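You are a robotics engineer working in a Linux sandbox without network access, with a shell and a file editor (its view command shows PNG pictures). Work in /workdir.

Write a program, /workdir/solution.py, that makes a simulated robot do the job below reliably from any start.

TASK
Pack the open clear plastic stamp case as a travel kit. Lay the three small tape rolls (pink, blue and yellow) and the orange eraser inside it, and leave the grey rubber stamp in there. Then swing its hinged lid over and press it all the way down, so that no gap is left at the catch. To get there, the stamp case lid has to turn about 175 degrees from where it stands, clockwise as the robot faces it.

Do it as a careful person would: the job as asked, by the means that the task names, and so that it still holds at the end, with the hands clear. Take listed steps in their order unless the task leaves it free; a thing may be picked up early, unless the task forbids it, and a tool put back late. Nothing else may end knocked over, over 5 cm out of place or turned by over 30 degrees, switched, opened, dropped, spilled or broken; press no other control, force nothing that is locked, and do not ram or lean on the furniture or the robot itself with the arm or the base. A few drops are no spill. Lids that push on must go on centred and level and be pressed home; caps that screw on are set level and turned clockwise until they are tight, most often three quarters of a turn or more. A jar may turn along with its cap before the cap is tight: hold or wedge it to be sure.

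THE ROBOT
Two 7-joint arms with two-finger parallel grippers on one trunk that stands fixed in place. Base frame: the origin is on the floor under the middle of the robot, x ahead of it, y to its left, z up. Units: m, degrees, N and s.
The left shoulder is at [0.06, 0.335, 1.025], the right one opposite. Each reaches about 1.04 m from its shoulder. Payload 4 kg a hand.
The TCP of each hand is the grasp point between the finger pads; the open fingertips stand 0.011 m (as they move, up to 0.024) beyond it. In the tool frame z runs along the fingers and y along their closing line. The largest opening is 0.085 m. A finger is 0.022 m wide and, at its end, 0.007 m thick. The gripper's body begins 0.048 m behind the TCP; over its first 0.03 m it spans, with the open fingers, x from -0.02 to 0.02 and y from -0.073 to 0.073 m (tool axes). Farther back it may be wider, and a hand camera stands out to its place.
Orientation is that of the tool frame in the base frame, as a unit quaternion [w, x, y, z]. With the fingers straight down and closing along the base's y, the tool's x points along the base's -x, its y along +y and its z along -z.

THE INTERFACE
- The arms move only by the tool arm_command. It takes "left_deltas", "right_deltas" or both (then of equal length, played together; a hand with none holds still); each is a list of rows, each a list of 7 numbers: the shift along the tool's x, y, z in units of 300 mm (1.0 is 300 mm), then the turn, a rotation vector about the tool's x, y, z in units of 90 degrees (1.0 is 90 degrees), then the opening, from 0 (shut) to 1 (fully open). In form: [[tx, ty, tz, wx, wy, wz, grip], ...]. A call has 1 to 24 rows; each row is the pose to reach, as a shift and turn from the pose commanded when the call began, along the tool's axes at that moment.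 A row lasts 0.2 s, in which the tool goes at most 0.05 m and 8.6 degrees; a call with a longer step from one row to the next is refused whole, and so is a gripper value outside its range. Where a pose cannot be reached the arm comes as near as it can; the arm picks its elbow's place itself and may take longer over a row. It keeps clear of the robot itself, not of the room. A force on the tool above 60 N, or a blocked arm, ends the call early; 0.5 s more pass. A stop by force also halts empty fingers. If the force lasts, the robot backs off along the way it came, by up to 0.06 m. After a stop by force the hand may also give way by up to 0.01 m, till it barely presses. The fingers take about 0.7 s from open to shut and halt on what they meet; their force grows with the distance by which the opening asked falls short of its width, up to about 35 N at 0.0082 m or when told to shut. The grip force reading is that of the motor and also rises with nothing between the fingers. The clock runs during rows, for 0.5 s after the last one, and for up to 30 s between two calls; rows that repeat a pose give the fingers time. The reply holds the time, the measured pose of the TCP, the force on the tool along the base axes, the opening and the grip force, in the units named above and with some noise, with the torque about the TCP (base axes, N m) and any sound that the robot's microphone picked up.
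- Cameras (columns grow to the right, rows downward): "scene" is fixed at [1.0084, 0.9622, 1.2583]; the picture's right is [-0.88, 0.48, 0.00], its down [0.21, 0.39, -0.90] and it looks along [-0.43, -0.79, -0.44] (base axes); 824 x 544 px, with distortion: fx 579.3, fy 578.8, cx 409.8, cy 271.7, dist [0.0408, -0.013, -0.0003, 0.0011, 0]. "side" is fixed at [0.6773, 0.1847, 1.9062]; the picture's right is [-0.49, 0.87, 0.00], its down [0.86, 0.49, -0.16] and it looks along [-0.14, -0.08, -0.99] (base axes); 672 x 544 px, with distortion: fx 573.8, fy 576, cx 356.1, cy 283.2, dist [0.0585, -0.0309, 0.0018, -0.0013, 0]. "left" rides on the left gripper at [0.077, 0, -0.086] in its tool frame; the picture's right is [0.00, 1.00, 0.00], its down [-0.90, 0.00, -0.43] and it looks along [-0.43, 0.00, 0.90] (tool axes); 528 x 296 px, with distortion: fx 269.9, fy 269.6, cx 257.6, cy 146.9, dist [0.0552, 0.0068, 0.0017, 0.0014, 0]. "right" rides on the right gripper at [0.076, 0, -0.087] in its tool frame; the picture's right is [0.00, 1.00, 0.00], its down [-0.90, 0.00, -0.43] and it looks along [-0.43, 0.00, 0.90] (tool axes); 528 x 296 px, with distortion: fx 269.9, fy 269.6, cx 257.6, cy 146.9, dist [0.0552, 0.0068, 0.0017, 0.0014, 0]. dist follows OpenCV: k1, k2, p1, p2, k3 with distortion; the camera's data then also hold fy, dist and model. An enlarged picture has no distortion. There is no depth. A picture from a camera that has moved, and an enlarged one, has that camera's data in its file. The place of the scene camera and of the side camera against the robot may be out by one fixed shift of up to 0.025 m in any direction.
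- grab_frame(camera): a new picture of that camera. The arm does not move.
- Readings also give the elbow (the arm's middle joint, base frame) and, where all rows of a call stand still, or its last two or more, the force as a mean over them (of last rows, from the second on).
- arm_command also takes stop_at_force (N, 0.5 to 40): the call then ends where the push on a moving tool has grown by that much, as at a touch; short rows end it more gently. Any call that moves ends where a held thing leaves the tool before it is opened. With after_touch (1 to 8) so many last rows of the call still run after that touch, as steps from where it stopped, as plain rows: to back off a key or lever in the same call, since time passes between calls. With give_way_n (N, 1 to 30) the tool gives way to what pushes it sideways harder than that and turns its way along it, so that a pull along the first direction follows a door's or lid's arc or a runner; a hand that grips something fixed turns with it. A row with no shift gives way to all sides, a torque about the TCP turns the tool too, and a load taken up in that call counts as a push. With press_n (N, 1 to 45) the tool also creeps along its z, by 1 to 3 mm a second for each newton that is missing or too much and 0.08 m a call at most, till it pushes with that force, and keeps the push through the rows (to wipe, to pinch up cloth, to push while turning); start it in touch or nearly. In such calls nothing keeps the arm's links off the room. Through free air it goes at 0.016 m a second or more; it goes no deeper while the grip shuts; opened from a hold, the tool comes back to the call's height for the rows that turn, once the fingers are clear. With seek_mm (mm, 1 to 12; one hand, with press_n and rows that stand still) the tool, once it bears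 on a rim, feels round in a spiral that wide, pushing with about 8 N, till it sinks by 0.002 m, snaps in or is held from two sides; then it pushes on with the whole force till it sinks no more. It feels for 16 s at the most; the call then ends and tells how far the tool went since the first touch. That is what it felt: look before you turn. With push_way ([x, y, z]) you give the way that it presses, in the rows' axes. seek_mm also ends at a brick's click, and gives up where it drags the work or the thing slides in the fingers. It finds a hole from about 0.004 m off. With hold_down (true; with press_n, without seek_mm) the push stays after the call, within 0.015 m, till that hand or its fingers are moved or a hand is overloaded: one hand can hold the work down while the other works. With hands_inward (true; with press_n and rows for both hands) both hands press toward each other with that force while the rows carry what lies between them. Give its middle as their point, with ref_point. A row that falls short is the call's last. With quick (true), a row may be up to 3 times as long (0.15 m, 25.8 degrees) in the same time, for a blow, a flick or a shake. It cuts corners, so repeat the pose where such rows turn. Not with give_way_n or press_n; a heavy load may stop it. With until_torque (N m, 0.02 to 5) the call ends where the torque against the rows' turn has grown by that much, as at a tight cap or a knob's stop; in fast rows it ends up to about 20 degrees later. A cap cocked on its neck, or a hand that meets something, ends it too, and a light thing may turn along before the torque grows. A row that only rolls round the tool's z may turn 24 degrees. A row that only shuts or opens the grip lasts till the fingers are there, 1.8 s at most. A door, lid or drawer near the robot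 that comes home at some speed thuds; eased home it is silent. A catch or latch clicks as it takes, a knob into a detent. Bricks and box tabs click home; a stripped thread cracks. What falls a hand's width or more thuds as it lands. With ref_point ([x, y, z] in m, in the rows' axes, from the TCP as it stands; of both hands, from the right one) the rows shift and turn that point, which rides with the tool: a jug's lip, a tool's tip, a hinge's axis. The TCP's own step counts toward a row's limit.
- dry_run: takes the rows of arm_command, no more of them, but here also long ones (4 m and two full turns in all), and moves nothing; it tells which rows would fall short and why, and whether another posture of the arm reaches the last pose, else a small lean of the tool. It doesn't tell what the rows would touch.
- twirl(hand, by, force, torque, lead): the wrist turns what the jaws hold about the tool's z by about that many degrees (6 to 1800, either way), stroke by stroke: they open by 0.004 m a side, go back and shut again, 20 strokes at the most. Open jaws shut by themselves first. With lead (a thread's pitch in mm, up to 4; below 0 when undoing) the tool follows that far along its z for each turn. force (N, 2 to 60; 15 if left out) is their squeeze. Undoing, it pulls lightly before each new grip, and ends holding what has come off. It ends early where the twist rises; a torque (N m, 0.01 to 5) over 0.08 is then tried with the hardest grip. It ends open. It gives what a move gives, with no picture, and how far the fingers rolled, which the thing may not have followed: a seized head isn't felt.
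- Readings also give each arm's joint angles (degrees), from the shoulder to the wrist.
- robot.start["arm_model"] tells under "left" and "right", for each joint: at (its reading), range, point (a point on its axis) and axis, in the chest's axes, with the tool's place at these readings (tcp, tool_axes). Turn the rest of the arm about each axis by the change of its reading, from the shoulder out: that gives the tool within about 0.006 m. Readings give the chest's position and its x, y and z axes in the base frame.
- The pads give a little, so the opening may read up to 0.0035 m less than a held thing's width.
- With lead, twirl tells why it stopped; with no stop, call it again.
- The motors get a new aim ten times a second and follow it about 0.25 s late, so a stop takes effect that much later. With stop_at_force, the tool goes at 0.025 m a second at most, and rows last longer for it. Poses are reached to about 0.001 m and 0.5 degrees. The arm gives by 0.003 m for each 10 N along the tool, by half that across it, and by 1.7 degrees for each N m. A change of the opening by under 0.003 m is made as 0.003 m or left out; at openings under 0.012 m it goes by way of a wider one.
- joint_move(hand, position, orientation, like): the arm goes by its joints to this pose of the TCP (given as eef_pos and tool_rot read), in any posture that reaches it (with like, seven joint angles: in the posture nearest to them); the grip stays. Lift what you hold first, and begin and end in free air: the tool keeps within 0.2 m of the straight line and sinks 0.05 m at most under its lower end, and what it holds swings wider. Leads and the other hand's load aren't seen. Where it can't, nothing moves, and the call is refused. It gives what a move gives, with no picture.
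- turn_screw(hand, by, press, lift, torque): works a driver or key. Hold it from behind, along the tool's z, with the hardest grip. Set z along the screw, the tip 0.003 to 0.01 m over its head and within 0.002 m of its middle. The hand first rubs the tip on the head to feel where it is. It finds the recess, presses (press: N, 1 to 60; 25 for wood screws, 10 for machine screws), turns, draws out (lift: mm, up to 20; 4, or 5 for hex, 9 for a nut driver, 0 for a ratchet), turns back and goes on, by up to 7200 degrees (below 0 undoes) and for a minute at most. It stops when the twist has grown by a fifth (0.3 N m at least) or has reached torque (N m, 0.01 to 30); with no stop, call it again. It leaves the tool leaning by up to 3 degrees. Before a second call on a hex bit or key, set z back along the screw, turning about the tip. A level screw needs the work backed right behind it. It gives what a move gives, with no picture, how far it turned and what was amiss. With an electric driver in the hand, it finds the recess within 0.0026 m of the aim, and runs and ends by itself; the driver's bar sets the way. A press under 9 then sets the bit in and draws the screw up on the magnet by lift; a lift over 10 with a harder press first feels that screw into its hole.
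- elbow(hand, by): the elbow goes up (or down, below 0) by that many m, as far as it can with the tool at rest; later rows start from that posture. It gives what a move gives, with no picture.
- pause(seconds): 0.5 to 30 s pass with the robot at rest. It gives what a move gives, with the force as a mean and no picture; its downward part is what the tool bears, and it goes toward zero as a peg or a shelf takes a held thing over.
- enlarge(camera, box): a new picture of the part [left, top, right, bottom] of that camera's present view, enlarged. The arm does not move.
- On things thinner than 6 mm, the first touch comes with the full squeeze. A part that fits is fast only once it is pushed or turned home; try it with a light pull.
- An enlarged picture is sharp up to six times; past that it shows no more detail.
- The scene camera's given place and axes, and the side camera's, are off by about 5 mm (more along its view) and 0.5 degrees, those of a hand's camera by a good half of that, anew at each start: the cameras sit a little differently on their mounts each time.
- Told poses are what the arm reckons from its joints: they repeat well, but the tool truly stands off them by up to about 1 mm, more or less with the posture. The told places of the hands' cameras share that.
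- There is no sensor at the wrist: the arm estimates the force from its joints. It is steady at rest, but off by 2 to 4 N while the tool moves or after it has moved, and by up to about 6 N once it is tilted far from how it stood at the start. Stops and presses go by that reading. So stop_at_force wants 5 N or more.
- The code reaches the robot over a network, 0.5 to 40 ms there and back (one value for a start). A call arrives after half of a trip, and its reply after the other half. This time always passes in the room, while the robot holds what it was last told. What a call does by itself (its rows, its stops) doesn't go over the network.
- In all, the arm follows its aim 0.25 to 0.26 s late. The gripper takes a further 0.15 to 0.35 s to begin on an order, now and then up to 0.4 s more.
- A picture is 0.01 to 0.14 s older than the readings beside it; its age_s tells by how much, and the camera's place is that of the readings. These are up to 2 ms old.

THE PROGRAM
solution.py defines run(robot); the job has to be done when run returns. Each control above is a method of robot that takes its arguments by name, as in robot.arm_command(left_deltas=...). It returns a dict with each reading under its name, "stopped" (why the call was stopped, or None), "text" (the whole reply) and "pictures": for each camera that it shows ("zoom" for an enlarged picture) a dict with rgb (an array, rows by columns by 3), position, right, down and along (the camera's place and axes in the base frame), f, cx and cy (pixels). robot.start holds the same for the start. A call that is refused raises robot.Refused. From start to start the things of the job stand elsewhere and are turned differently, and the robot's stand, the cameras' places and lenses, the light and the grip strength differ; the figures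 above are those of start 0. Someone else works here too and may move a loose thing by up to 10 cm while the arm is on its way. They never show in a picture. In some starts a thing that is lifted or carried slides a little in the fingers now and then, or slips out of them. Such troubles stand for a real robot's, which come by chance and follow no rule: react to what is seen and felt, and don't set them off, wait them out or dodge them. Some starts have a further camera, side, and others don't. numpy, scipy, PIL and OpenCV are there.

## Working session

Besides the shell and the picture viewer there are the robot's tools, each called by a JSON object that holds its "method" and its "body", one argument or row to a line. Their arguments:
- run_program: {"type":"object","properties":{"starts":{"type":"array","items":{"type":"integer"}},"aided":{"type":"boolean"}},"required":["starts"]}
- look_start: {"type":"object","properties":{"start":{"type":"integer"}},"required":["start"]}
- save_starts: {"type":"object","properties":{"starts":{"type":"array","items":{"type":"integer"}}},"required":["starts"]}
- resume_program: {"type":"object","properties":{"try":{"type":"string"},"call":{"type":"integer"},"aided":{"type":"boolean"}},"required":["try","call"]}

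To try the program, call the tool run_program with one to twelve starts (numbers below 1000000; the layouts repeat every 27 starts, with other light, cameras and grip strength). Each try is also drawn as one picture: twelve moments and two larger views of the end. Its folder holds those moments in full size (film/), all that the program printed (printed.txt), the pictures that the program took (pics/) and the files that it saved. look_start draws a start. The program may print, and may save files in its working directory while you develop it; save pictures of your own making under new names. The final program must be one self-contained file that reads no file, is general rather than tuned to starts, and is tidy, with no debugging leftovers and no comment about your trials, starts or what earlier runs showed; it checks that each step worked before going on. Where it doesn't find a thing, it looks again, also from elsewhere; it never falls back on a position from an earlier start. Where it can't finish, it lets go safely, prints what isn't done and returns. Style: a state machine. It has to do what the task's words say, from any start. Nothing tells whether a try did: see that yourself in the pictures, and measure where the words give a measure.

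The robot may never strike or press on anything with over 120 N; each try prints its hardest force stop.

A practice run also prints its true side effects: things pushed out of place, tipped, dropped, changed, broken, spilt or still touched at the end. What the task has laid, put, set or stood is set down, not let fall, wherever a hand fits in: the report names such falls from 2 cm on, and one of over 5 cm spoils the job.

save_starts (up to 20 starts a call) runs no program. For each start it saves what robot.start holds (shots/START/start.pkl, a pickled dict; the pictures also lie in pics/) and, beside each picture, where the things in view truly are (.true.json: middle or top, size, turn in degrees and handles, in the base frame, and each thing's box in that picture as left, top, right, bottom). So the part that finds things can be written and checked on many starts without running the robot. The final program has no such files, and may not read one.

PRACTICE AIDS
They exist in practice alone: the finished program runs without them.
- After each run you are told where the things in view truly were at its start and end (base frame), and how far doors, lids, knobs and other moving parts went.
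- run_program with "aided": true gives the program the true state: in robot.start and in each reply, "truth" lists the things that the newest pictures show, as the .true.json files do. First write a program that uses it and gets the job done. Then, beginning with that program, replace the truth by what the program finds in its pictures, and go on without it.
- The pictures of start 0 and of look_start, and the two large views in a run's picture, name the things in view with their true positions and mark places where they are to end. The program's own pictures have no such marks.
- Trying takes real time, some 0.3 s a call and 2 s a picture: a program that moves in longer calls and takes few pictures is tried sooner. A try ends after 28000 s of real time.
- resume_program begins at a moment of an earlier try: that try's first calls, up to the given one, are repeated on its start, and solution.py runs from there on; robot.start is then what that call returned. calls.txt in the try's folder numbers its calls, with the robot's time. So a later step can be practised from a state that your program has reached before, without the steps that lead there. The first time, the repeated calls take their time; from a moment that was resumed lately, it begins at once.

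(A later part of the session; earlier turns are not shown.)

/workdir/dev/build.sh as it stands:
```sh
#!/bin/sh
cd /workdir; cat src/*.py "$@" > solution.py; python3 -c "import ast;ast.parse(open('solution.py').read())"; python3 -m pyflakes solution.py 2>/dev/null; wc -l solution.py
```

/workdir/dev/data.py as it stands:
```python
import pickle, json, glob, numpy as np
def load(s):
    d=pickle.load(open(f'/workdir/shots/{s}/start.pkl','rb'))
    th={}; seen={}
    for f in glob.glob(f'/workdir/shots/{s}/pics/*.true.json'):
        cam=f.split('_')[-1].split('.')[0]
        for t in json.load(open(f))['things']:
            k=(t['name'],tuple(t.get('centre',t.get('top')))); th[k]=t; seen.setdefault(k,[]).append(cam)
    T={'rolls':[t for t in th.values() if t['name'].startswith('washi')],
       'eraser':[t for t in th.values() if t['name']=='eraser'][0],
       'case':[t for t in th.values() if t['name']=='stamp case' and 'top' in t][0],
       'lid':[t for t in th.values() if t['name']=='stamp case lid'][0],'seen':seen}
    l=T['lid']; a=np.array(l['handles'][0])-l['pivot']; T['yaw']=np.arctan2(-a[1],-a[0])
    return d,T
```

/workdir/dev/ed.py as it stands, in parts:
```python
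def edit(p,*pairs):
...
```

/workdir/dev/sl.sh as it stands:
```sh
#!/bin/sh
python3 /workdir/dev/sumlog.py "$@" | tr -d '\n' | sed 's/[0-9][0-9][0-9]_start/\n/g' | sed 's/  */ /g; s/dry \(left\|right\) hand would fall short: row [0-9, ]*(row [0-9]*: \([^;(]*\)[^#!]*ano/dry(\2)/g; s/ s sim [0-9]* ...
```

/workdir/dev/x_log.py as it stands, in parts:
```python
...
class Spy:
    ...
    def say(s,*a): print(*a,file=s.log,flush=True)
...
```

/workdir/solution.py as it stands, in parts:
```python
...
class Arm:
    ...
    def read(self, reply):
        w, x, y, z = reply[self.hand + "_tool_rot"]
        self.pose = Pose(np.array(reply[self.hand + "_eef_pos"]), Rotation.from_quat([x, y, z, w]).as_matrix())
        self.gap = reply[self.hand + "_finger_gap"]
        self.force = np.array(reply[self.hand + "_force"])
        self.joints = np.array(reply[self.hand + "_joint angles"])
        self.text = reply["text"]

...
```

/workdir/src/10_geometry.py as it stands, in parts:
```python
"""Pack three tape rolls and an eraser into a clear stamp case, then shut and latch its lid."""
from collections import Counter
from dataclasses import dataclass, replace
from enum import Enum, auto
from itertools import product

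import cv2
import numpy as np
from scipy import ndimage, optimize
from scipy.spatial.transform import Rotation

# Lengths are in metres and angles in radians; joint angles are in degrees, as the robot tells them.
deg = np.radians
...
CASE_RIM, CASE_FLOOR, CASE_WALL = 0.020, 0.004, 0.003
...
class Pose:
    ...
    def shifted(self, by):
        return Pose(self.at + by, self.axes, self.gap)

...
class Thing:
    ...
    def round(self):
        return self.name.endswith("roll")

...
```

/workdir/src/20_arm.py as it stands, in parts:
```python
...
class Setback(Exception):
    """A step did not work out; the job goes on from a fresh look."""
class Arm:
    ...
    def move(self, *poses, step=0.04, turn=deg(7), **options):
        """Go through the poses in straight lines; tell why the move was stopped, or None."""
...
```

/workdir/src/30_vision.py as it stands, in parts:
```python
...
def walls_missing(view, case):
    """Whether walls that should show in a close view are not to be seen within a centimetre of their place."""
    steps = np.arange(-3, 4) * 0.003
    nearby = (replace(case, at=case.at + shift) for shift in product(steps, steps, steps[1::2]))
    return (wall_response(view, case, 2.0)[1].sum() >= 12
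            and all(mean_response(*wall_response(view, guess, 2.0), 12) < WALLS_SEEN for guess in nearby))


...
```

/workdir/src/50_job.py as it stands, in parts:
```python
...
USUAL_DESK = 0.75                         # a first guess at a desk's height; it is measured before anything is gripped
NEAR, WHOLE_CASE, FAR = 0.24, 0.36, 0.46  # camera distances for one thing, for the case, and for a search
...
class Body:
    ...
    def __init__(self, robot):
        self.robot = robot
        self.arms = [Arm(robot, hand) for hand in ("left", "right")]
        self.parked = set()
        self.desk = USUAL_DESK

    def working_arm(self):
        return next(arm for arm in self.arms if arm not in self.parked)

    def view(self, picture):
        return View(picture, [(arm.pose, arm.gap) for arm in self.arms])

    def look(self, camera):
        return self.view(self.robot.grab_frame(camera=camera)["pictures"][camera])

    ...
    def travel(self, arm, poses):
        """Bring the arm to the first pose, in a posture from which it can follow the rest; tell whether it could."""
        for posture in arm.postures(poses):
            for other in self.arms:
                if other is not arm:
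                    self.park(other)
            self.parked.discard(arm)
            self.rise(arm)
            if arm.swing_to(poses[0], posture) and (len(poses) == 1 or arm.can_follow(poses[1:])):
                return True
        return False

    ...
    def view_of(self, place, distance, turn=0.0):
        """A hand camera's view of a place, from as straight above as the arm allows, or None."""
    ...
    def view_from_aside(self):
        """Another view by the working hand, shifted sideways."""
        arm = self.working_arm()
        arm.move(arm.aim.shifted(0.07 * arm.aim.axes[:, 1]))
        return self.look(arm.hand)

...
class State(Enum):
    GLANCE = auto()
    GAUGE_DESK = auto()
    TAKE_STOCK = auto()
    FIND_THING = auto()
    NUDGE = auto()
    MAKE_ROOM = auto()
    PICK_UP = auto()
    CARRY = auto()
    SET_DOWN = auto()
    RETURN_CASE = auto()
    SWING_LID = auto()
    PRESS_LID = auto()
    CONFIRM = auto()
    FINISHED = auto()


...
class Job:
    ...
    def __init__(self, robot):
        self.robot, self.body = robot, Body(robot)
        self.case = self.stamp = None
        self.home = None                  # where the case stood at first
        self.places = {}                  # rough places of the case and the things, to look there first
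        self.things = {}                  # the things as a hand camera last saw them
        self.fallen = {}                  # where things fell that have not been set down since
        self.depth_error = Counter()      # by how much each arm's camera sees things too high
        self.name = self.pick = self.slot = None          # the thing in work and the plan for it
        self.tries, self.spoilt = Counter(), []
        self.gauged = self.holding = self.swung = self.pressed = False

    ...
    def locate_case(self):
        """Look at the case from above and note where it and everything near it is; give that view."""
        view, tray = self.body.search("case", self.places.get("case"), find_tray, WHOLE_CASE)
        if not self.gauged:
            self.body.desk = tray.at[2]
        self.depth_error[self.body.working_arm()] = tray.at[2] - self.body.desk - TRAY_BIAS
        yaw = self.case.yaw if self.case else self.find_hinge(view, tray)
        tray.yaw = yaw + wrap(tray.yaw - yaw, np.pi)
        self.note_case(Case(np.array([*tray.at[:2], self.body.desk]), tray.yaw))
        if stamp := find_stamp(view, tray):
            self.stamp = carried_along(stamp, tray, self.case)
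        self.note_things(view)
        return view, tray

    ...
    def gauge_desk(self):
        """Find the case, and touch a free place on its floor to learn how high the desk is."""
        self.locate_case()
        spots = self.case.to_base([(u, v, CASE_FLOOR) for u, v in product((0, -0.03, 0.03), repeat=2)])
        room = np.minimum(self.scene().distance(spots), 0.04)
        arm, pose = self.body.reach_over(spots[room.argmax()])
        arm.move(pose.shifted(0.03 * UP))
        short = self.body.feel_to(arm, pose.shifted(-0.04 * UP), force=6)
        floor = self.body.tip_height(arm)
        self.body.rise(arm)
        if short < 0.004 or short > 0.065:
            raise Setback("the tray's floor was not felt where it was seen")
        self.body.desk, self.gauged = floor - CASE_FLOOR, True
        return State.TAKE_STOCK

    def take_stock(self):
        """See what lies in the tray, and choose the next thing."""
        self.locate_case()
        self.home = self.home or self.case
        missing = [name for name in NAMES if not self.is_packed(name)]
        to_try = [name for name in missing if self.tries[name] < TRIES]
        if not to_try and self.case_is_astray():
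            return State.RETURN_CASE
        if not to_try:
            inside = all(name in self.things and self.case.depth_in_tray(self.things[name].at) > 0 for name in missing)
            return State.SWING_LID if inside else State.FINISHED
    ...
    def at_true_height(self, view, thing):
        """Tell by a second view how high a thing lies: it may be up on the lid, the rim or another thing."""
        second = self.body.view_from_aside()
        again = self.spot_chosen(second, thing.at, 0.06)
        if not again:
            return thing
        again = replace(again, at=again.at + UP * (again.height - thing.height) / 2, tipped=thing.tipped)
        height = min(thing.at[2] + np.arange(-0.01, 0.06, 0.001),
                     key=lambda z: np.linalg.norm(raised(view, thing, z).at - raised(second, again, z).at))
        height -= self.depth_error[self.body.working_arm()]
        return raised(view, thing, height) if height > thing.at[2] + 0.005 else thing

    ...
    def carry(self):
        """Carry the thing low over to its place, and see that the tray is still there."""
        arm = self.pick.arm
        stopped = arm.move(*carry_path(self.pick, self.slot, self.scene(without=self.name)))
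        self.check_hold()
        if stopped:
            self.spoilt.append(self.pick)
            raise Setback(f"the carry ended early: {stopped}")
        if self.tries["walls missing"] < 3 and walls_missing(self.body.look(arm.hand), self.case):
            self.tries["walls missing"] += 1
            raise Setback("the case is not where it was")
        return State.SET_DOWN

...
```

```bash
cd /workdir && sed -e 's/^    lid=min(case.lid_distance.*$/&\n    k=int(np.argmin([case.lid_distance(q.to_base(pts)).min() for q in P])); j=case.lid_distance(P[k].to_base(pts)).argmin(); print(seed,"k",k,len(P),"pt",j,len(held),(pts[j]*1000).round(),"own",(case.to_own(P[k].to_base(pts)[j])*1000).round(),"tcp",(case.to_own(P[k].at)*1000).round(),"grasp",(case.to_own(grasp.at)*1000).round(),"az",round(np.degrees(wrap(p.azimuth-case.yaw))),p.opening)/' -e '/^if __name__/,$d' dev/t_prop.py > /tmp/tp.py && echo 'for s in (79,150,222,250,274,403,415,446,468): one(s)' >> /tmp/tp.py && python3 /tmp/tp.py
```

```text
79 k 0 144 pt 107 48 [ 20.  45. -14.] own [-277.    4.   41.] tcp [-296.   48.   27.] grasp [-296.   48.   25.] az 0 0.07999999999999999
150 k 0 141 pt 131 42 [ 11. -19.  24.] own [-126.  102.   24.] tcp [-143.  130.   27.] grasp [-143.  130.   25.] az -94 0.057999999999999996
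222 k 0 109 pt 137 48 [ 11. -30.  22.] own [-108.  102.   24.] tcp [-130.  134.   26.] grasp [-130.  134.   24.] az -105 0.07999999999999999
250 k 0 139 pt 199 48 [-20. -49. -22.] own [-282.   14.   46.] tcp [-305.   63.   29.] grasp [-305.   63.   27.] az -180 0.07999999999999999
274 k 1 103 pt 31 48 [18. 13. 10.] own [-112. -100.   19.] tcp [-125. -117.   29.] grasp [-125. -117.   25.] az 90 0.07999999999999999
403 k 0 138 pt 190 48 [ 20. -22. -14.] own [-278.    3.   41.] tcp [-297.  -19.   27.] grasp [-297.  -19.   25.] az 0 0.07999999999999999
415 k 0 136 pt 107 48 [ 20.  45. -14.] own [-277.   11.   41.] tcp [-297.   55.   27.] grasp [-297.   55.   25.] az 0 0.07999999999999999
446 k 0 132 pt 136 48 [ 11. -22.  22.] own [-136.  101.   24.] tcp [-158.  126.   26.] grasp [-158.  126.   24.] az -90 0.07999999999999999
468 k 1 94 pt 13 48 [16. -0. 27.] own [-111.  101.   19.] tcp [-111.  130.   31.] grasp [-111.  130.   27.] az -90 0.07999999999999999
```

```bash
cd /workdir && dev/build.sh && awk 'length>120{print FILENAME": "FNR": "length}' solution.py; python3 - <<'E'
import ast,re
src=open('/workdir/solution.py').read(); t=ast.parse(src)
names=set()
for n in ast.walk(t):
    if isinstance(n,(ast.FunctionDef,ast.ClassDef)): names.add(n.name)
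    if isinstance(n,ast.Name) and isinstance(n.ctx,ast.Store): names.add(n.id)
    if isinstance(n,ast.Attribute) and isinstance(n.ctx,ast.Store): names.add(n.attr)
    if isinstance(n,ast.alias): names.add(n.asname or n.name)
    if isinstance(n,ast.arg): names.add(n.arg)
print([n for n in sorted(names) if len(re.findall(r'\b'+n+r'\b',src))<2])
E
grep -n -i "truth\|debug\|open(\|trial\|earlier\|todo" solution.py; python3 -m pyflakes --version; python3 -m pycodestyle --version
```

```text
1686 solution.py
solution.py: 704: 123
['confirm', 'find_thing', 'gauge_desk', 'glance', 'make_room', 'nudge', 'pick_up', 'press_lid', 'return_case', 'set_down', 'swing_lid', 'take_stock']
python3.13: No module named pyflakes
python3.13: No module named pycodestyle
```

```bash
cd /workdir && for p in 010 013 014 015 016 017 018 019 020; do dev/sl.sh $p >/dev/null; python3 dev/sumlog.py $p | tr -d '\n' | sed 's/[0-9][0-9][0-9]_start/\n/g' | sed 's/  */ /g' | sed -n 's/^\([0-9]*\) .*swing \(left\|right\) \([-0-9]*\) \([0-9.]*\) \([0-9.]*\) .*drift pre \([0-9]*\) swing \([0-9]*\)mm \([-0-9]*\)deg.*/\7 \8 pre \6 start \1 r \4 cost \5/p'; echo; done | grep . | sort -n | awk '{print}' | tail -22; sed -n 704p solution.py
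```

```text
11 1 pre 1 start 114 r 0.165 cost 1.4
11 1 pre 1 start 149 r 0.165 cost 0.0
12 -3 pre 2 start 160 r 0.14 cost 4.3
12 2 pre 1 start 144 r 0.11 cost 3.1
12 2 pre 1 start 222 r 0.14 cost 2.9
13 -4 pre 1 start 241 r 0.14 cost 4.2
14 1 pre 2 start 156 r 0.165 cost 6.8
14 1 pre 8 start 0 r 0.165 cost 4.6
14 2 pre 3 start 9 r 0.11 cost 4.1
14 3 pre 2 start 233 r 0.08 cost 5.7
17 0 pre 6 start 16 r 0.165 cost 0.2
17 2 pre 6 start 0 r 0.165 cost 5.2
18 4 pre 19 start 240 r 0.11 cost 2.8
18 5 pre 2 start 2 r 0.08 cost 7.3
19 -1 pre 1 start 0 r 0.165 cost 3.0
19 -3 pre 2 start 157 r 0.11 cost 10.6
19 4 pre 0 start 116 r 0.08 cost 6.1
20 2 pre 2 start 237 r 0.14 cost 7.2
22 -4 pre 2 start 238 r 0.08 cost 11.4
24 5 pre 1 start 224 r 0.08 cost 6.3
27 5 pre 6 start 2 r 0.08 cost 7.7
69 0 pre 4 start 13 r 0.165 cost 1.4
    off_grey = ((view.redder + 0.17) / 0.12) ** 2 + ((view.yellower + 0.3) / 0.15) ** 2 + ((view.lighter + 0.1) / 0.3) ** 2
```

```bash
cd /workdir && ls -d runs/*start13 ; for d in runs/*start13; do echo $d; [ -f $d/log.txt ] && sed -n '/SWING_LID/,$p' $d/log.txt | cut -c1-200 | head -24; done 2>/dev/null | tail -70
```

```text
runs/009_start13
runs/011_start13
runs/018_start13
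runs/019_start13
   #188 arm_c l t341 p[0.5881, 0.2795, 0.936] g0.0519 F[0.1, -1.6, -1.1]  (175.0, [0.733, 0.138, 0.781], [-1.0, -0.07])
   #189 arm_c l t342 p[0.5886, 0.2785, 0.8359] g0.0519 F[0.2, -1.6, -1.1]  (175.0, [0.733, 0.138, 0.781], [-1.0, -0.07])
   #190 picture left
  moved? [ 1816. -1280.  -771.] 57 0.19
   #191 arm_c l t345 p[0.6374, 0.2958, 0.8059] g0.0519 F[1.0, -4.3, -0.2]  (175.0, [0.733, 0.138, 0.781], [-1.0, -0.07])
   #192 arm_c l t350 p[0.6334, 0.1875, 0.9364] g0.0284 F[-1.2, -2.8, -3.0]  (114.4, [0.739, 0.138, 0.781], [-1.0, -0.04])
   #193 arm_c l t356 p[0.6468, 0.0488, 0.9261] g0.0383 F[-0.8, -1.5, -1.5]  (53.4, [0.739, 0.138, 0.781], [-1.0, -0.04])
   #194 arm_c l t360 p[0.6616, -0.0302, 0.8244] g0.0528 F[-1.1, -2.0, 0.4]  (6.8, [0.742, 0.139, 0.781], [-1.0, -0.05])
   #195 arm_c l t362 p[0.6267, -0.0329, 0.825] g0.0525 F[1.1, -2.4, -0.1]  heard: click (-0.0, [0.742, 0.139, 0.781], [-1.0, -0.05])
   #196 arm_c l t363 p[0.6005, -0.0318, 0.91] g0.0525 F[0.9, -3.2, -2.7]  (-0.0, [0.742, 0.139, 0.781], [-1.0, -0.05])
  swing left -1 0.165 0.2
PRESS_LID 
   #197 joint l t367 p[0.7036, 0.0593, 1.0119] g0.0525 F[-1.7, -1.4, -1.1]  (-0.0, [0.742, 0.139, 0.781], [-1.0, -0.05])
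   #198 arm_c l t369 p[0.7036, 0.0592, 1.0118] g0.0853 F[-1.5, -1.4, -1.0]  (-0.0, [0.742, 0.139, 0.781], [-1.0, -0.05])
   #199 picture left
   #200 joint l t372 p[0.7495, -0.018, 0.928] g0.0853 F[-1.5, -1.0, -0.3]  (-0.0, [0.742, 0.139, 0.781], [-1.0, -0.05])
   #202 arm_c l t374 p[0.7494, -0.0177, 0.9272] g0.0 F[-1.1, -1.9, 0.1]  (-0.0, [0.742, 0.139, 0.781], [-1.0, -0.05])
   #203 arm_c l t375 p[0.7491, -0.0174, 0.8278] g0.0 F[-1.4, -0.6, -2.0]  (-0.0, [0.742, 0.139, 0.781], [-1.0, -0.05])
   #204 arm_c l t377 p[0.7511, -0.0186, 0.8075] g0.0 F[-3.9, -1.2, 11.6]  (-0.0, [0.744, 0.138, 0.781], [-1.0, -0.06])
runs/011_start13
runs/018_start13
SWING_LID 
   #299 joint l t426 p[0.5779, 0.2504, 1.012] g0.0853 F[-0.7, -1.8, 0.4]  (175.0, [0.678, 0.176, 0.781], [-0.73, -0.69])
   #300 picture left
   #301 joint l t429 p[0.3795, 0.4501, 1.1397] g0.0853 F[-0.5, -1.9, 1.2]  (175.0, [0.678, 0.176, 0.781], [-0.73, -0.69])
   #302 joint r t435 p[0.4728, 0.2004, 0.9363] g0.0583 F[2.6, -0.9, 1.0]  (175.0, [0.678, 0.176, 0.781], [-0.73, -0.69])
   #304 arm_c r t436 p[0.473, 0.1999, 0.9375] g0.0525 F[2.5, -0.8, 0.9]  (175.0, [0.678, 0.176, 0.781], [-0.73, -0.69])
   #305 arm_c r t437 p[0.4726, 0.2, 0.8363] g0.0525 F[3.1, -1.3, 1.4]  (175.0, [0.678, 0.176, 0.781], [-0.73, -0.69])
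   #306 arm_c r t440 p[0.5091, 0.2378, 0.8067] g0.0525 F[2.8, -1.3, 0.2]  (175.0, [0.678, 0.176, 0.781], [-0.73, -0.69])
   #307 arm_c r t446 p[0.5717, 0.1529, 0.9359] g0.0284 F[2.7, 0.5, 0.0]  (113.1, [0.682, 0.179, 0.781], [-0.74, -0.67])
   #308 arm_c r t451 p[0.6703, 0.0543, 0.9255] g0.0383 F[3.5, -0.6, 0.8]  (52.7, [0.682, 0.179, 0.781], [-0.74, -0.67])
   #309 arm_c r t455 p[0.732, 0.0027, 0.8246] g0.0531 F[1.6, -2.1, 1.3]  (17.6, [0.683, 0.18, 0.781], [-0.74, -0.67])
   #310 arm_c r t458 p[0.7068, -0.0215, 0.8251] g0.0531 F[3.4, -0.2, 2.4]  (17.5, [0.683, 0.18, 0.781], [-0.74, -0.67])
   #311 arm_c r t459 p[0.6858, -0.0382, 0.9096] g0.0531 F[4.9, -0.9, 1.9]  (17.5, [0.683, 0.18, 0.781], [-0.74, -0.67])
  swing right -1 0.165 1.4
PRESS_LID 
   #312 joint r t465 p[0.3799, -0.4503, 1.1397] g0.0531 F[1.3, -0.7, -0.5]  (17.5, [0.683, 0.18, 0.781], [-0.74, -0.67])
   #313 joint l t468 p[0.7063, 0.123, 1.0129] g0.0853 F[-1.0, -1.3, -0.5]  (17.5, [0.683, 0.18, 0.781], [-0.74, -0.67])
   #314 picture left
   #315 joint l t471 p[0.7874, 0.065, 0.9281] g0.0853 F[-0.7, -0.7, 0.3]  (17.5, [0.683, 0.18, 0.781], [-0.74, -0.67])
   #317 arm_c l t474 p[0.7878, 0.0637, 0.9277] g0.0 F[-0.4, -0.2, -0.4]  (17.5, [0.683, 0.18, 0.781], [-0.74, -0.67])
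   #318 arm_c l t475 p[0.7929, 0.0619, 0.8503] g0.0 F[-5.4, 0.0, 21.9]  (14.3, [0.686, 0.178, 0.783], [-0.74, -0.67])
   #319 arm_c l t476 p[0.796, 0.0605, 0.8498] g0.0 F[-3.8, -1.2, 10.0] stopped in row 2 (left hand): the force on the tool changed by as much as was asked; the commanded pose now lies on the row's lin
   #320 arm_c l t478 p[0.7949, 0.0607, 0.8813] g0.0 F[-2.0, -0.4, -1.2]  (16.0, [0.689, 0.177, 0.781], [-0.74, -0.67])
  SETBACK the lid still stands 42 mm high
runs/019_start13
SWING_LID 
   #271 joint l t414 p[0.5714, 0.2494, 1.0117] g0.0853 F[0.4, -1.7, 0.8]  (175.0, [0.674, 0.176, 0.781], [-0.72, -0.7])
   #272 picture left
   #273 joint l t418 p[0.3797, 0.4496, 1.1399] g0.0853 F[-1.0, -1.4, 1.1]  (175.0, [0.674, 0.176, 0.781], [-0.72, -0.7])
   #274 joint r t424 p[0.4682, 0.1962, 0.9371] g0.058 F[3.5, -1.1, 3.2]  (175.0, [0.674, 0.176, 0.781], [-0.72, -0.7])
   #276 arm_c r t425 p[0.4682, 0.1961, 0.9371] g0.0519 F[3.5, -1.1, 3.3]  (175.0, [0.674, 0.176, 0.781], [-0.72, -0.7])
   #277 arm_c r t426 p[0.4678, 0.196, 0.8373] g0.0519 F[3.8, -1.0, 1.4]  (175.0, [0.674, 0.176, 0.781], [-0.72, -0.7])
   #278 arm_c r t429 p[0.5027, 0.2335, 0.8065] g0.0519 F[3.2, -1.2, 0.0]  (175.0, [0.674, 0.176, 0.781], [-0.72, -0.7])
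   #279 arm_c r t434 p[0.5671, 0.1504, 0.936] g0.0293 F[2.7, -1.1, 1.3]  (113.6, [0.676, 0.18, 0.781], [-0.73, -0.68])
   #280 arm_c r t440 p[0.6676, 0.0538, 0.9257] g0.0389 F[3.7, -0.8, 0.9]  (53.1, [0.676, 0.18, 0.781], [-0.74, -0.68])
   #281 arm_c r t445 p[0.7295, 0.0032, 0.8249] g0.0519 F[2.5, -1.6, 2.6]  (8.3, [0.676, 0.183, 0.781], [-0.73, -0.68])
   #282 arm_c r t447 p[0.7047, -0.0213, 0.8257] g0.0516 F[3.1, -0.4, 2.0]  heard: click (-0.0, [0.676, 0.183, 0.781], [-0.73, -0.68])
   #283 arm_c r t448 p[0.6844, -0.0381, 0.9102] g0.0516 F[2.9, -1.2, 2.2]  (-0.0, [0.676, 0.183, 0.781], [-0.73, -0.68])
  swing right -1 0.165 2.6
PRESS_LID 
   #284 joint r t454 p[0.3799, -0.4502, 1.1401] g0.0516 F[-0.2, -2.2, -0.2]  (-0.0, [0.676, 0.183, 0.781], [-0.73, -0.68])
   #285 joint l t457 p[0.7027, 0.1236, 1.013] g0.0853 F[-1.8, -1.1, 0.0]  (-0.0, [0.676, 0.183, 0.781], [-0.73, -0.68])
   #286 picture left
   #287 joint l t461 p[0.7825, 0.0691, 0.9284] g0.0853 F[-2.3, -1.1, 0.3]  (-0.0, [0.676, 0.183, 0.781], [-0.73, -0.68])
   #289 arm_c l t463 p[0.7822, 0.0683, 0.9275] g0.0 F[-1.8, -0.9, 0.3]  (-0.0, [0.676, 0.183, 0.781], [-0.73, -0.68])
   #290 arm_c l t464 p[0.7829, 0.0683, 0.8277] g0.0 F[-0.3, -3.4, -1.4]  (-0.0, [0.676, 0.183, 0.781], [-0.73, -0.68])
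   #291 arm_c l t467 p[0.7834, 0.068, 0.8078] g0.0 F[-1.6, -2.3, 1.7] stopped in row 1 (left hand): the force on the tool changed by as much as was asked; the commanded pose now lies on the row's line
   #292 arm_c l t468 p[0.7826, 0.0682, 0.8888] g0.0 F[-0.7, -0.5, 0.6]  (-0.0, [0.676, 0.182, 0.781], [-0.73, -0.68])
  case [0.7414 0.1159 0.7601] 313.1 {'e': ([-41.0, 59.0], np.float64(0.93)), 'b': ([42.0, -28.0], np.float64(0.98)), 'p': ([44.0, 48.0], np.float64(0.98)), 'y': ([-40.0, -12.0], np.float64(0.97))} 0.8
```

```bash
cd /workdir && for f in runs/0{10,13,14,15,16,17,18,19,20}_*/log.txt; do awk -v f=$f '/^  case/{print $NF, f; exit}' $f; done | sort -n | awk '{print $1}' | tr '\n' ' '; echo; grep -l "^  case.*None$" runs/0{10,13,14,15,16,17,18,19,20}_*/log.txt
```

```text
0.8 0.82 0.84 0.84 0.84 0.85 0.85 0.85 0.86 0.86 0.86 0.86 0.86 0.86 0.86 0.86 0.86 0.86 0.86 0.86 0.87 0.87 0.87 0.87 0.87 0.87 0.87 0.87 0.87 0.87 0.87 0.87 0.87 0.87 0.87 0.87 0.87 0.87 0.87 0.88 0.88 0.88 0.88 0.88 0.88 0.88 0.88 0.88 0.88 0.88 0.88 0.88 0.88 0.88 0.88 0.88 0.88 0.89 0.89 0.89 0.89 0.89 0.89 0.89 0.89 0.89 0.89 0.9 0.9 
```

```bash
cd /workdir && cp -r src src_bak_020 2>/dev/null; mv src_bak_020 dev/ 2>/dev/null; cat dev/ed.py; python3 - <<'E'
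exec(open('/workdir/dev/ed.py').read())
edit('/workdir/src/10_geometry.py',
('"""Pack three tape rolls and an eraser into a clear stamp case, then shut and latch its lid."""',
'''"""Pack three tape rolls and an eraser into a clear stamp case, then shut and latch its lid.

The job is the state machine Job at the end of the file. Its usual course is

    GLANCE -> GAUGE_DESK -> TAKE_STOCK
    for each thing:  FIND_THING -> PICK_UP -> CARRY -> SET_DOWN -> TAKE_STOCK
    SWING_LID -> PRESS_LID -> CONFIRM -> FINISHED

with side steps for a stamp that does not show (SEEK_STAMP), a thing that lies too close by the case
(MAKE_ROOM, later RETURN_CASE) and a thing that has fallen badly (NUDGE).
"""'''))
edit('/workdir/src/30_vision.py',
('''    off_grey = ((view.redder + 0.17) / 0.12) ** 2 + ((view.yellower + 0.3) / 0.15) ** 2 + ((view.lighter + 0.1) / 0.3) ** 2
''','''    off_grey = (((view.redder + 0.17) / 0.12) ** 2 + ((view.yellower + 0.3) / 0.15) ** 2
                + ((view.lighter + 0.1) / 0.3) ** 2)
'''))
edit('/workdir/src/50_job.py',
('''        self.parked = set()
        self.desk = USUAL_DESK

    def working_arm(self):
        return next(arm for arm in self.arms if arm not in self.parked)
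''','''        self.working, self.parked = None, set()
        self.desk = USUAL_DESK
'''),
('''            self.parked.discard(arm)
''','''            self.working = arm
            self.parked.discard(arm)
'''),
('''        arm = self.working_arm()
        arm.move(arm.aim.shifted(0.07''','''        arm = self.working
        arm.move(arm.aim.shifted(0.07'''),
('self.depth_error[self.body.working_arm()] = tray','self.depth_error[self.body.working] = tray'),
('height -= self.depth_error[self.body.working_arm()]','height -= self.depth_error[self.body.working]'),
('''    GAUGE_DESK = auto()
''','''    GAUGE_DESK = auto()
    SEEK_STAMP = auto()
'''),
('''        self.body.desk, self.gauged = floor - CASE_FLOOR, True
        return State.TAKE_STOCK
''','''        self.body.desk, self.gauged = floor - CASE_FLOOR, True
        return State.TAKE_STOCK if self.stamp else State.SEEK_STAMP

    def seek_stamp(self):
        """Look into the tray from other sides till the stamp shows, since nothing may be laid on it."""
        self.locate_case()
        for turn in deg([50, -50, 90]):
            if not self.stamp and (view := self.body.view_of(self.case.at, NEAR, turn)):
                self.stamp = find_stamp(view, self.case)
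        if not self.stamp:
            raise Setback("the stamp was not seen in the tray")
        return State.TAKE_STOCK
'''),
('''        self.tries, self.spoilt = Counter(), []
''','''        self.tries = Counter()            # by thing and by state
        self.spoilt = []                  # plans that have been tried in vain
        self.carries_undone = 0
'''),
('''        if self.tries["walls missing"] < 3 and walls_missing(self.body.look(arm.hand), self.case):
            self.tries["walls missing"] += 1
''','''        if self.carries_undone < 3 and walls_missing(self.body.look(arm.hand), self.case):
            self.carries_undone += 1
'''))
E
grep -n working_arm src/* dev/*.py | head
cat > dev/x_nostamp.py <<'E'

_fs=find_stamp; _n=[0]
def find_stamp(view,case):
    _n[0]+=1; r=_fs(view,case); SPY.say('  stamp',_n[0],r and (r.at.round(3),round(np.degrees(r.yaw)),round(r.match,2)))
    return None if _n[0]<=3 else r
E
dev/build.sh dev/x_log.py dev/x_nostamp.py
```

```text
def edit(p,*pairs):
    s=open(p).read()
    for a,b in pairs:
        if isinstance(a,tuple):
            i=s.index(a[0]); j=s.index(a[1],i); s=s[:i]+b+s[j:]
        else:
            assert s.count(a)==1,(p,a,s.count(a)); s=s.replace(a,b)
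    open(p,'w').write(s)
1760 solution.py
```

{"method": "run_program", "body": {
  "starts": [216,217],
  "aided": true
}}

```text
start 216: the program ran to its end; ended at 230 s after 129 calls; force stops 0; side effects: none; picture: runs/021_start216/film.png
truly, at the start (base frame, m): washi tape roll middle [0.591, -0.216, 0.767], turned 157.0 degrees; stamp case top [0.733, 0.198, 0.766], turned -101.0 degrees; washi tape roll middle [0.644, 0.427, 0.767], turned -82.0 degrees; washi tape roll middle [0.688, 0.002, 0.767], turned 48.0 degrees; eraser middle [0.697, 0.588, 0.766], turned 81.0 degrees; stamp case lid middle [0.769, 0.38, 0.791], turned to 175.0 degrees (shut 0.0, open 175.0)
truly, at the end (base frame, m): washi tape roll middle [0.732, 0.231, 0.773], turned -174.0 degrees; stamp case top [0.74, 0.197, 0.766], turned -103.0 degrees; washi tape roll middle [0.67, 0.171, 0.772], turned -84.0 degrees; washi tape roll middle [0.789, 0.154, 0.774], turned 60.0 degrees; eraser middle [0.799, 0.234, 0.772], turned 10.0 degrees; stamp case lid middle [0.74, 0.197, 0.783], turned to -0.0 degrees (shut 0.0, open 175.0)
truly, parts that move: stamp case lid turns from 0 (shut) to 175 (open) degrees: 175 at the start, -0 to 175 on the way, -0 at the end; journal front pages turns from 0 (shut) to 183 (open) degrees: 180.8 at the start, 180.8 to 180.8 on the way, 180.8 at the end; pink clip jaw turns from 0 (shut) to 34 (open) degrees: 11.9 at the start, 11.9 to 11.9 on the way, 11.9 at the end; written journal page turns from 0 (shut) to 181 (open) degrees: -0 at the start, -0 to -0 on the way, -0 at the end; blue paint flip lid turns from 0 (shut) to 150 (open) degrees: -0 at the start, -0 to -0 on the way, -0 at the end
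Done: the case is packed and shut.

start 217: the program ran to its end; ended at 239 s after 131 calls; force stops 0; side effects: none; picture: runs/021_start217/film.png
truly, at the start (base frame, m): washi tape roll middle [0.726, -0.239, 0.767], turned 120.0 degrees; stamp case top [0.706, 0.003, 0.764], turned -162.0 degrees; washi tape roll middle [0.626, 0.399, 0.767], turned -33.0 degrees; washi tape roll middle [0.76, -0.441, 0.767], turned -15.0 degrees; eraser middle [0.618, 0.235, 0.766], turned -91.0 degrees; stamp case lid middle [0.883, 0.059, 0.789], turned to 175.0 degrees (shut 0.0, open 175.0)
truly, at the end (base frame, m): washi tape roll middle [0.678, -0.055, 0.771], turned 132.0 degrees; stamp case top [0.708, -0.003, 0.764], turned -164.0 degrees; washi tape roll middle [0.759, -0.033, 0.771], turned -64.0 degrees; washi tape roll middle [0.712, 0.022, 0.771], turned 29.0 degrees; eraser middle [0.653, 0.034, 0.77], turned -73.0 degrees; stamp case lid middle [0.707, -0.004, 0.781], turned to -0.0 degrees (shut 0.0, open 175.0)
truly, parts that move: stamp case lid turns from 0 (shut) to 175 (open) degrees: 175 at the start, -0 to 175 on the way, -0 at the end; journal front pages turns from 0 (shut) to 183 (open) degrees: 180.8 at the start, 180.8 to 180.8 on the way, 180.8 at the end; written journal page turns from 0 (shut) to 181 (open) degrees: -0 at the start, -0 to -0 on the way, -0 at the end; pink clip jaw turns from 0 (shut) to 34 (open) degrees: 11.9 at the start, 11.9 to 11.9 on the way, 11.9 at the end; blue paint flip lid turns from 0 (shut) to 150 (open) degrees: -0 at the start, -0 to -0 on the way, -0 at the end
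Done: the case is packed and shut.
```

```bash
cd /workdir && for s in 216 217; do grep -E "^  stamp|^[A-Z]" runs/021_start$s/log.txt | head -12; done; cat dev/lib.py | head -40
```

```text
GLANCE 
GAUGE_DESK 
  stamp 1 (array([0.673, 0.254, 0.77 ]), 429, 0.8)
SEEK_STAMP 
  stamp 2 (array([0.674, 0.254, 0.77 ]), 429, 0.82)
  stamp 3 (array([0.671, 0.254, 0.766]), 429, 0.59)
  stamp 4 (array([0.671, 0.254, 0.766]), 429, 0.8)
TAKE_STOCK 
  stamp 5 (array([0.675, 0.254, 0.77 ]), 429, 0.8)
FIND_THING blue roll
PICK_UP blue roll
CARRY 
GLANCE 
GAUGE_DESK 
  stamp 1 (array([0.73 , 0.086, 0.766]), 368, 0.89)
SEEK_STAMP 
  stamp 2 (array([0.731, 0.085, 0.766]), 368, 0.88)
  stamp 3 (array([0.726, 0.09 , 0.764]), 368, 0.89)
  stamp 4 (array([0.729, 0.081, 0.764]), 368, 0.9)
TAKE_STOCK 
  stamp 5 (array([0.731, 0.085, 0.766]), 368, 0.88)
FIND_THING eraser
PICK_UP eraser
CARRY 
import sys,time,glob,os,pickle; sys.path.insert(0,'/workdir/dev')
from data import *
exec(''.join(open(f).read() for f in sorted(glob.glob('/workdir/src/*.py'))))
def startview(d,cam):
    hands=[(Pose(np.array(d[h+'_eef_pos']),Rotation.from_quat(np.roll(d[h+'_tool_rot'],-1)).as_matrix()),0.085) for h in('left','right')]
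    return View(d['pictures'][cam],hands)
def recview(v): return View(v['pic'],[(Pose(a,R),min(g,0.085)) for a,R,g in v['poses']])
NAMES=['pink roll','blue roll','yellow roll','eraser']
def runviews(s): return pickle.load(open(f'/workdir/runs/006_start{s}/views.pkl','rb'))
def truthcase(tr):
    l=[t for t in tr if t['name']=='stamp case lid']
    if not l: return None
    l=l[0]; a=np.array(l['axis']); yaw=np.arctan2(a[0],-a[1]); c=np.array(l['pivot'])+CASE_U*heading(yaw); c[2]=0.76
    return Case(c,yaw)
def startcase(T):
    l=T['lid']; c=np.array(l['pivot'])+CASE_U*heading(T['yaw']); c[2]=0.76
    return Case(c,T['yaw'])
def drawcase(img,view,case,col,k=1):
    for z in (0,CASE_RIM):
        P=case.to_base([(a*CASE_U,b*CASE_V,z) for a,b in((1,1),(1,-1),(-1,-1),(-1,1))])
        cv2.polylines(img,[((view.project(P)+0.5)*k-0.5).round().astype(np.int32)],True,col,1)
    P=case.lid_frame().to_base(np.array([(0,CASE_V,0),(LID_LENGTH,CASE_V,0),(LID_LENGTH,-CASE_V,0),(0,-CASE_V,0)]))
    cv2.polylines(img,[((view.project(P)+0.5)*k-0.5).round().astype(np.int32)],False,col,1)
def montage(ims,cols,name):
    h=max(i.shape[0] for i in ims); w=max(i.shape[1] for i in ims); rows=(len(ims)+cols-1)//cols
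    M=np.zeros((rows*h,cols*w,3),np.uint8)
    for k,i in enumerate(ims): M[k//cols*h:k//cols*h+i.shape[0],k%cols*w:k%cols*w+i.shape[1]]=i
    cv2.imwrite(f'/workdir/pics/{name}.png',M[...,::-1])
RUNS=[6,8,17,25,26,3,20,24]
import re,json
from PIL import Image
def runview(d,n):
    L=[l for l in open(f'/workdir/runs/{d}/log.txt') if ' picture ' in l]; calls=[int(re.search(r'#(\d+)',l).group(1)) for l in L]
    F=[f for f in sorted(glob.glob(f'/workdir/runs/{d}/pics/*.png')) if not f.split('/')[-1].startswith('000')]
    k=calls.index(n); p=json.load(open(F[k][:-3]+'json')); p['rgb']=np.array(Image.open(F[k]).convert('RGB'))
    m=pickle.load(open(f'/workdir/runs/{d}/meta.pkl','rb'))[k]
    v=View(p,[(Pose(a,R),min(g,0.085)) for a,R,g in m['hands']]); v.rgb=p['rgb']; v.meta=m; v.age=p['age_s']; return v
```

```bash
cd /workdir && dev/build.sh && cp solution.py dev/final_v1.py && awk 'length>120' solution.py | wc -l && grep -c "Spy\|SPY\|truth" solution.py
```

```text
1708 solution.py
0
0
```

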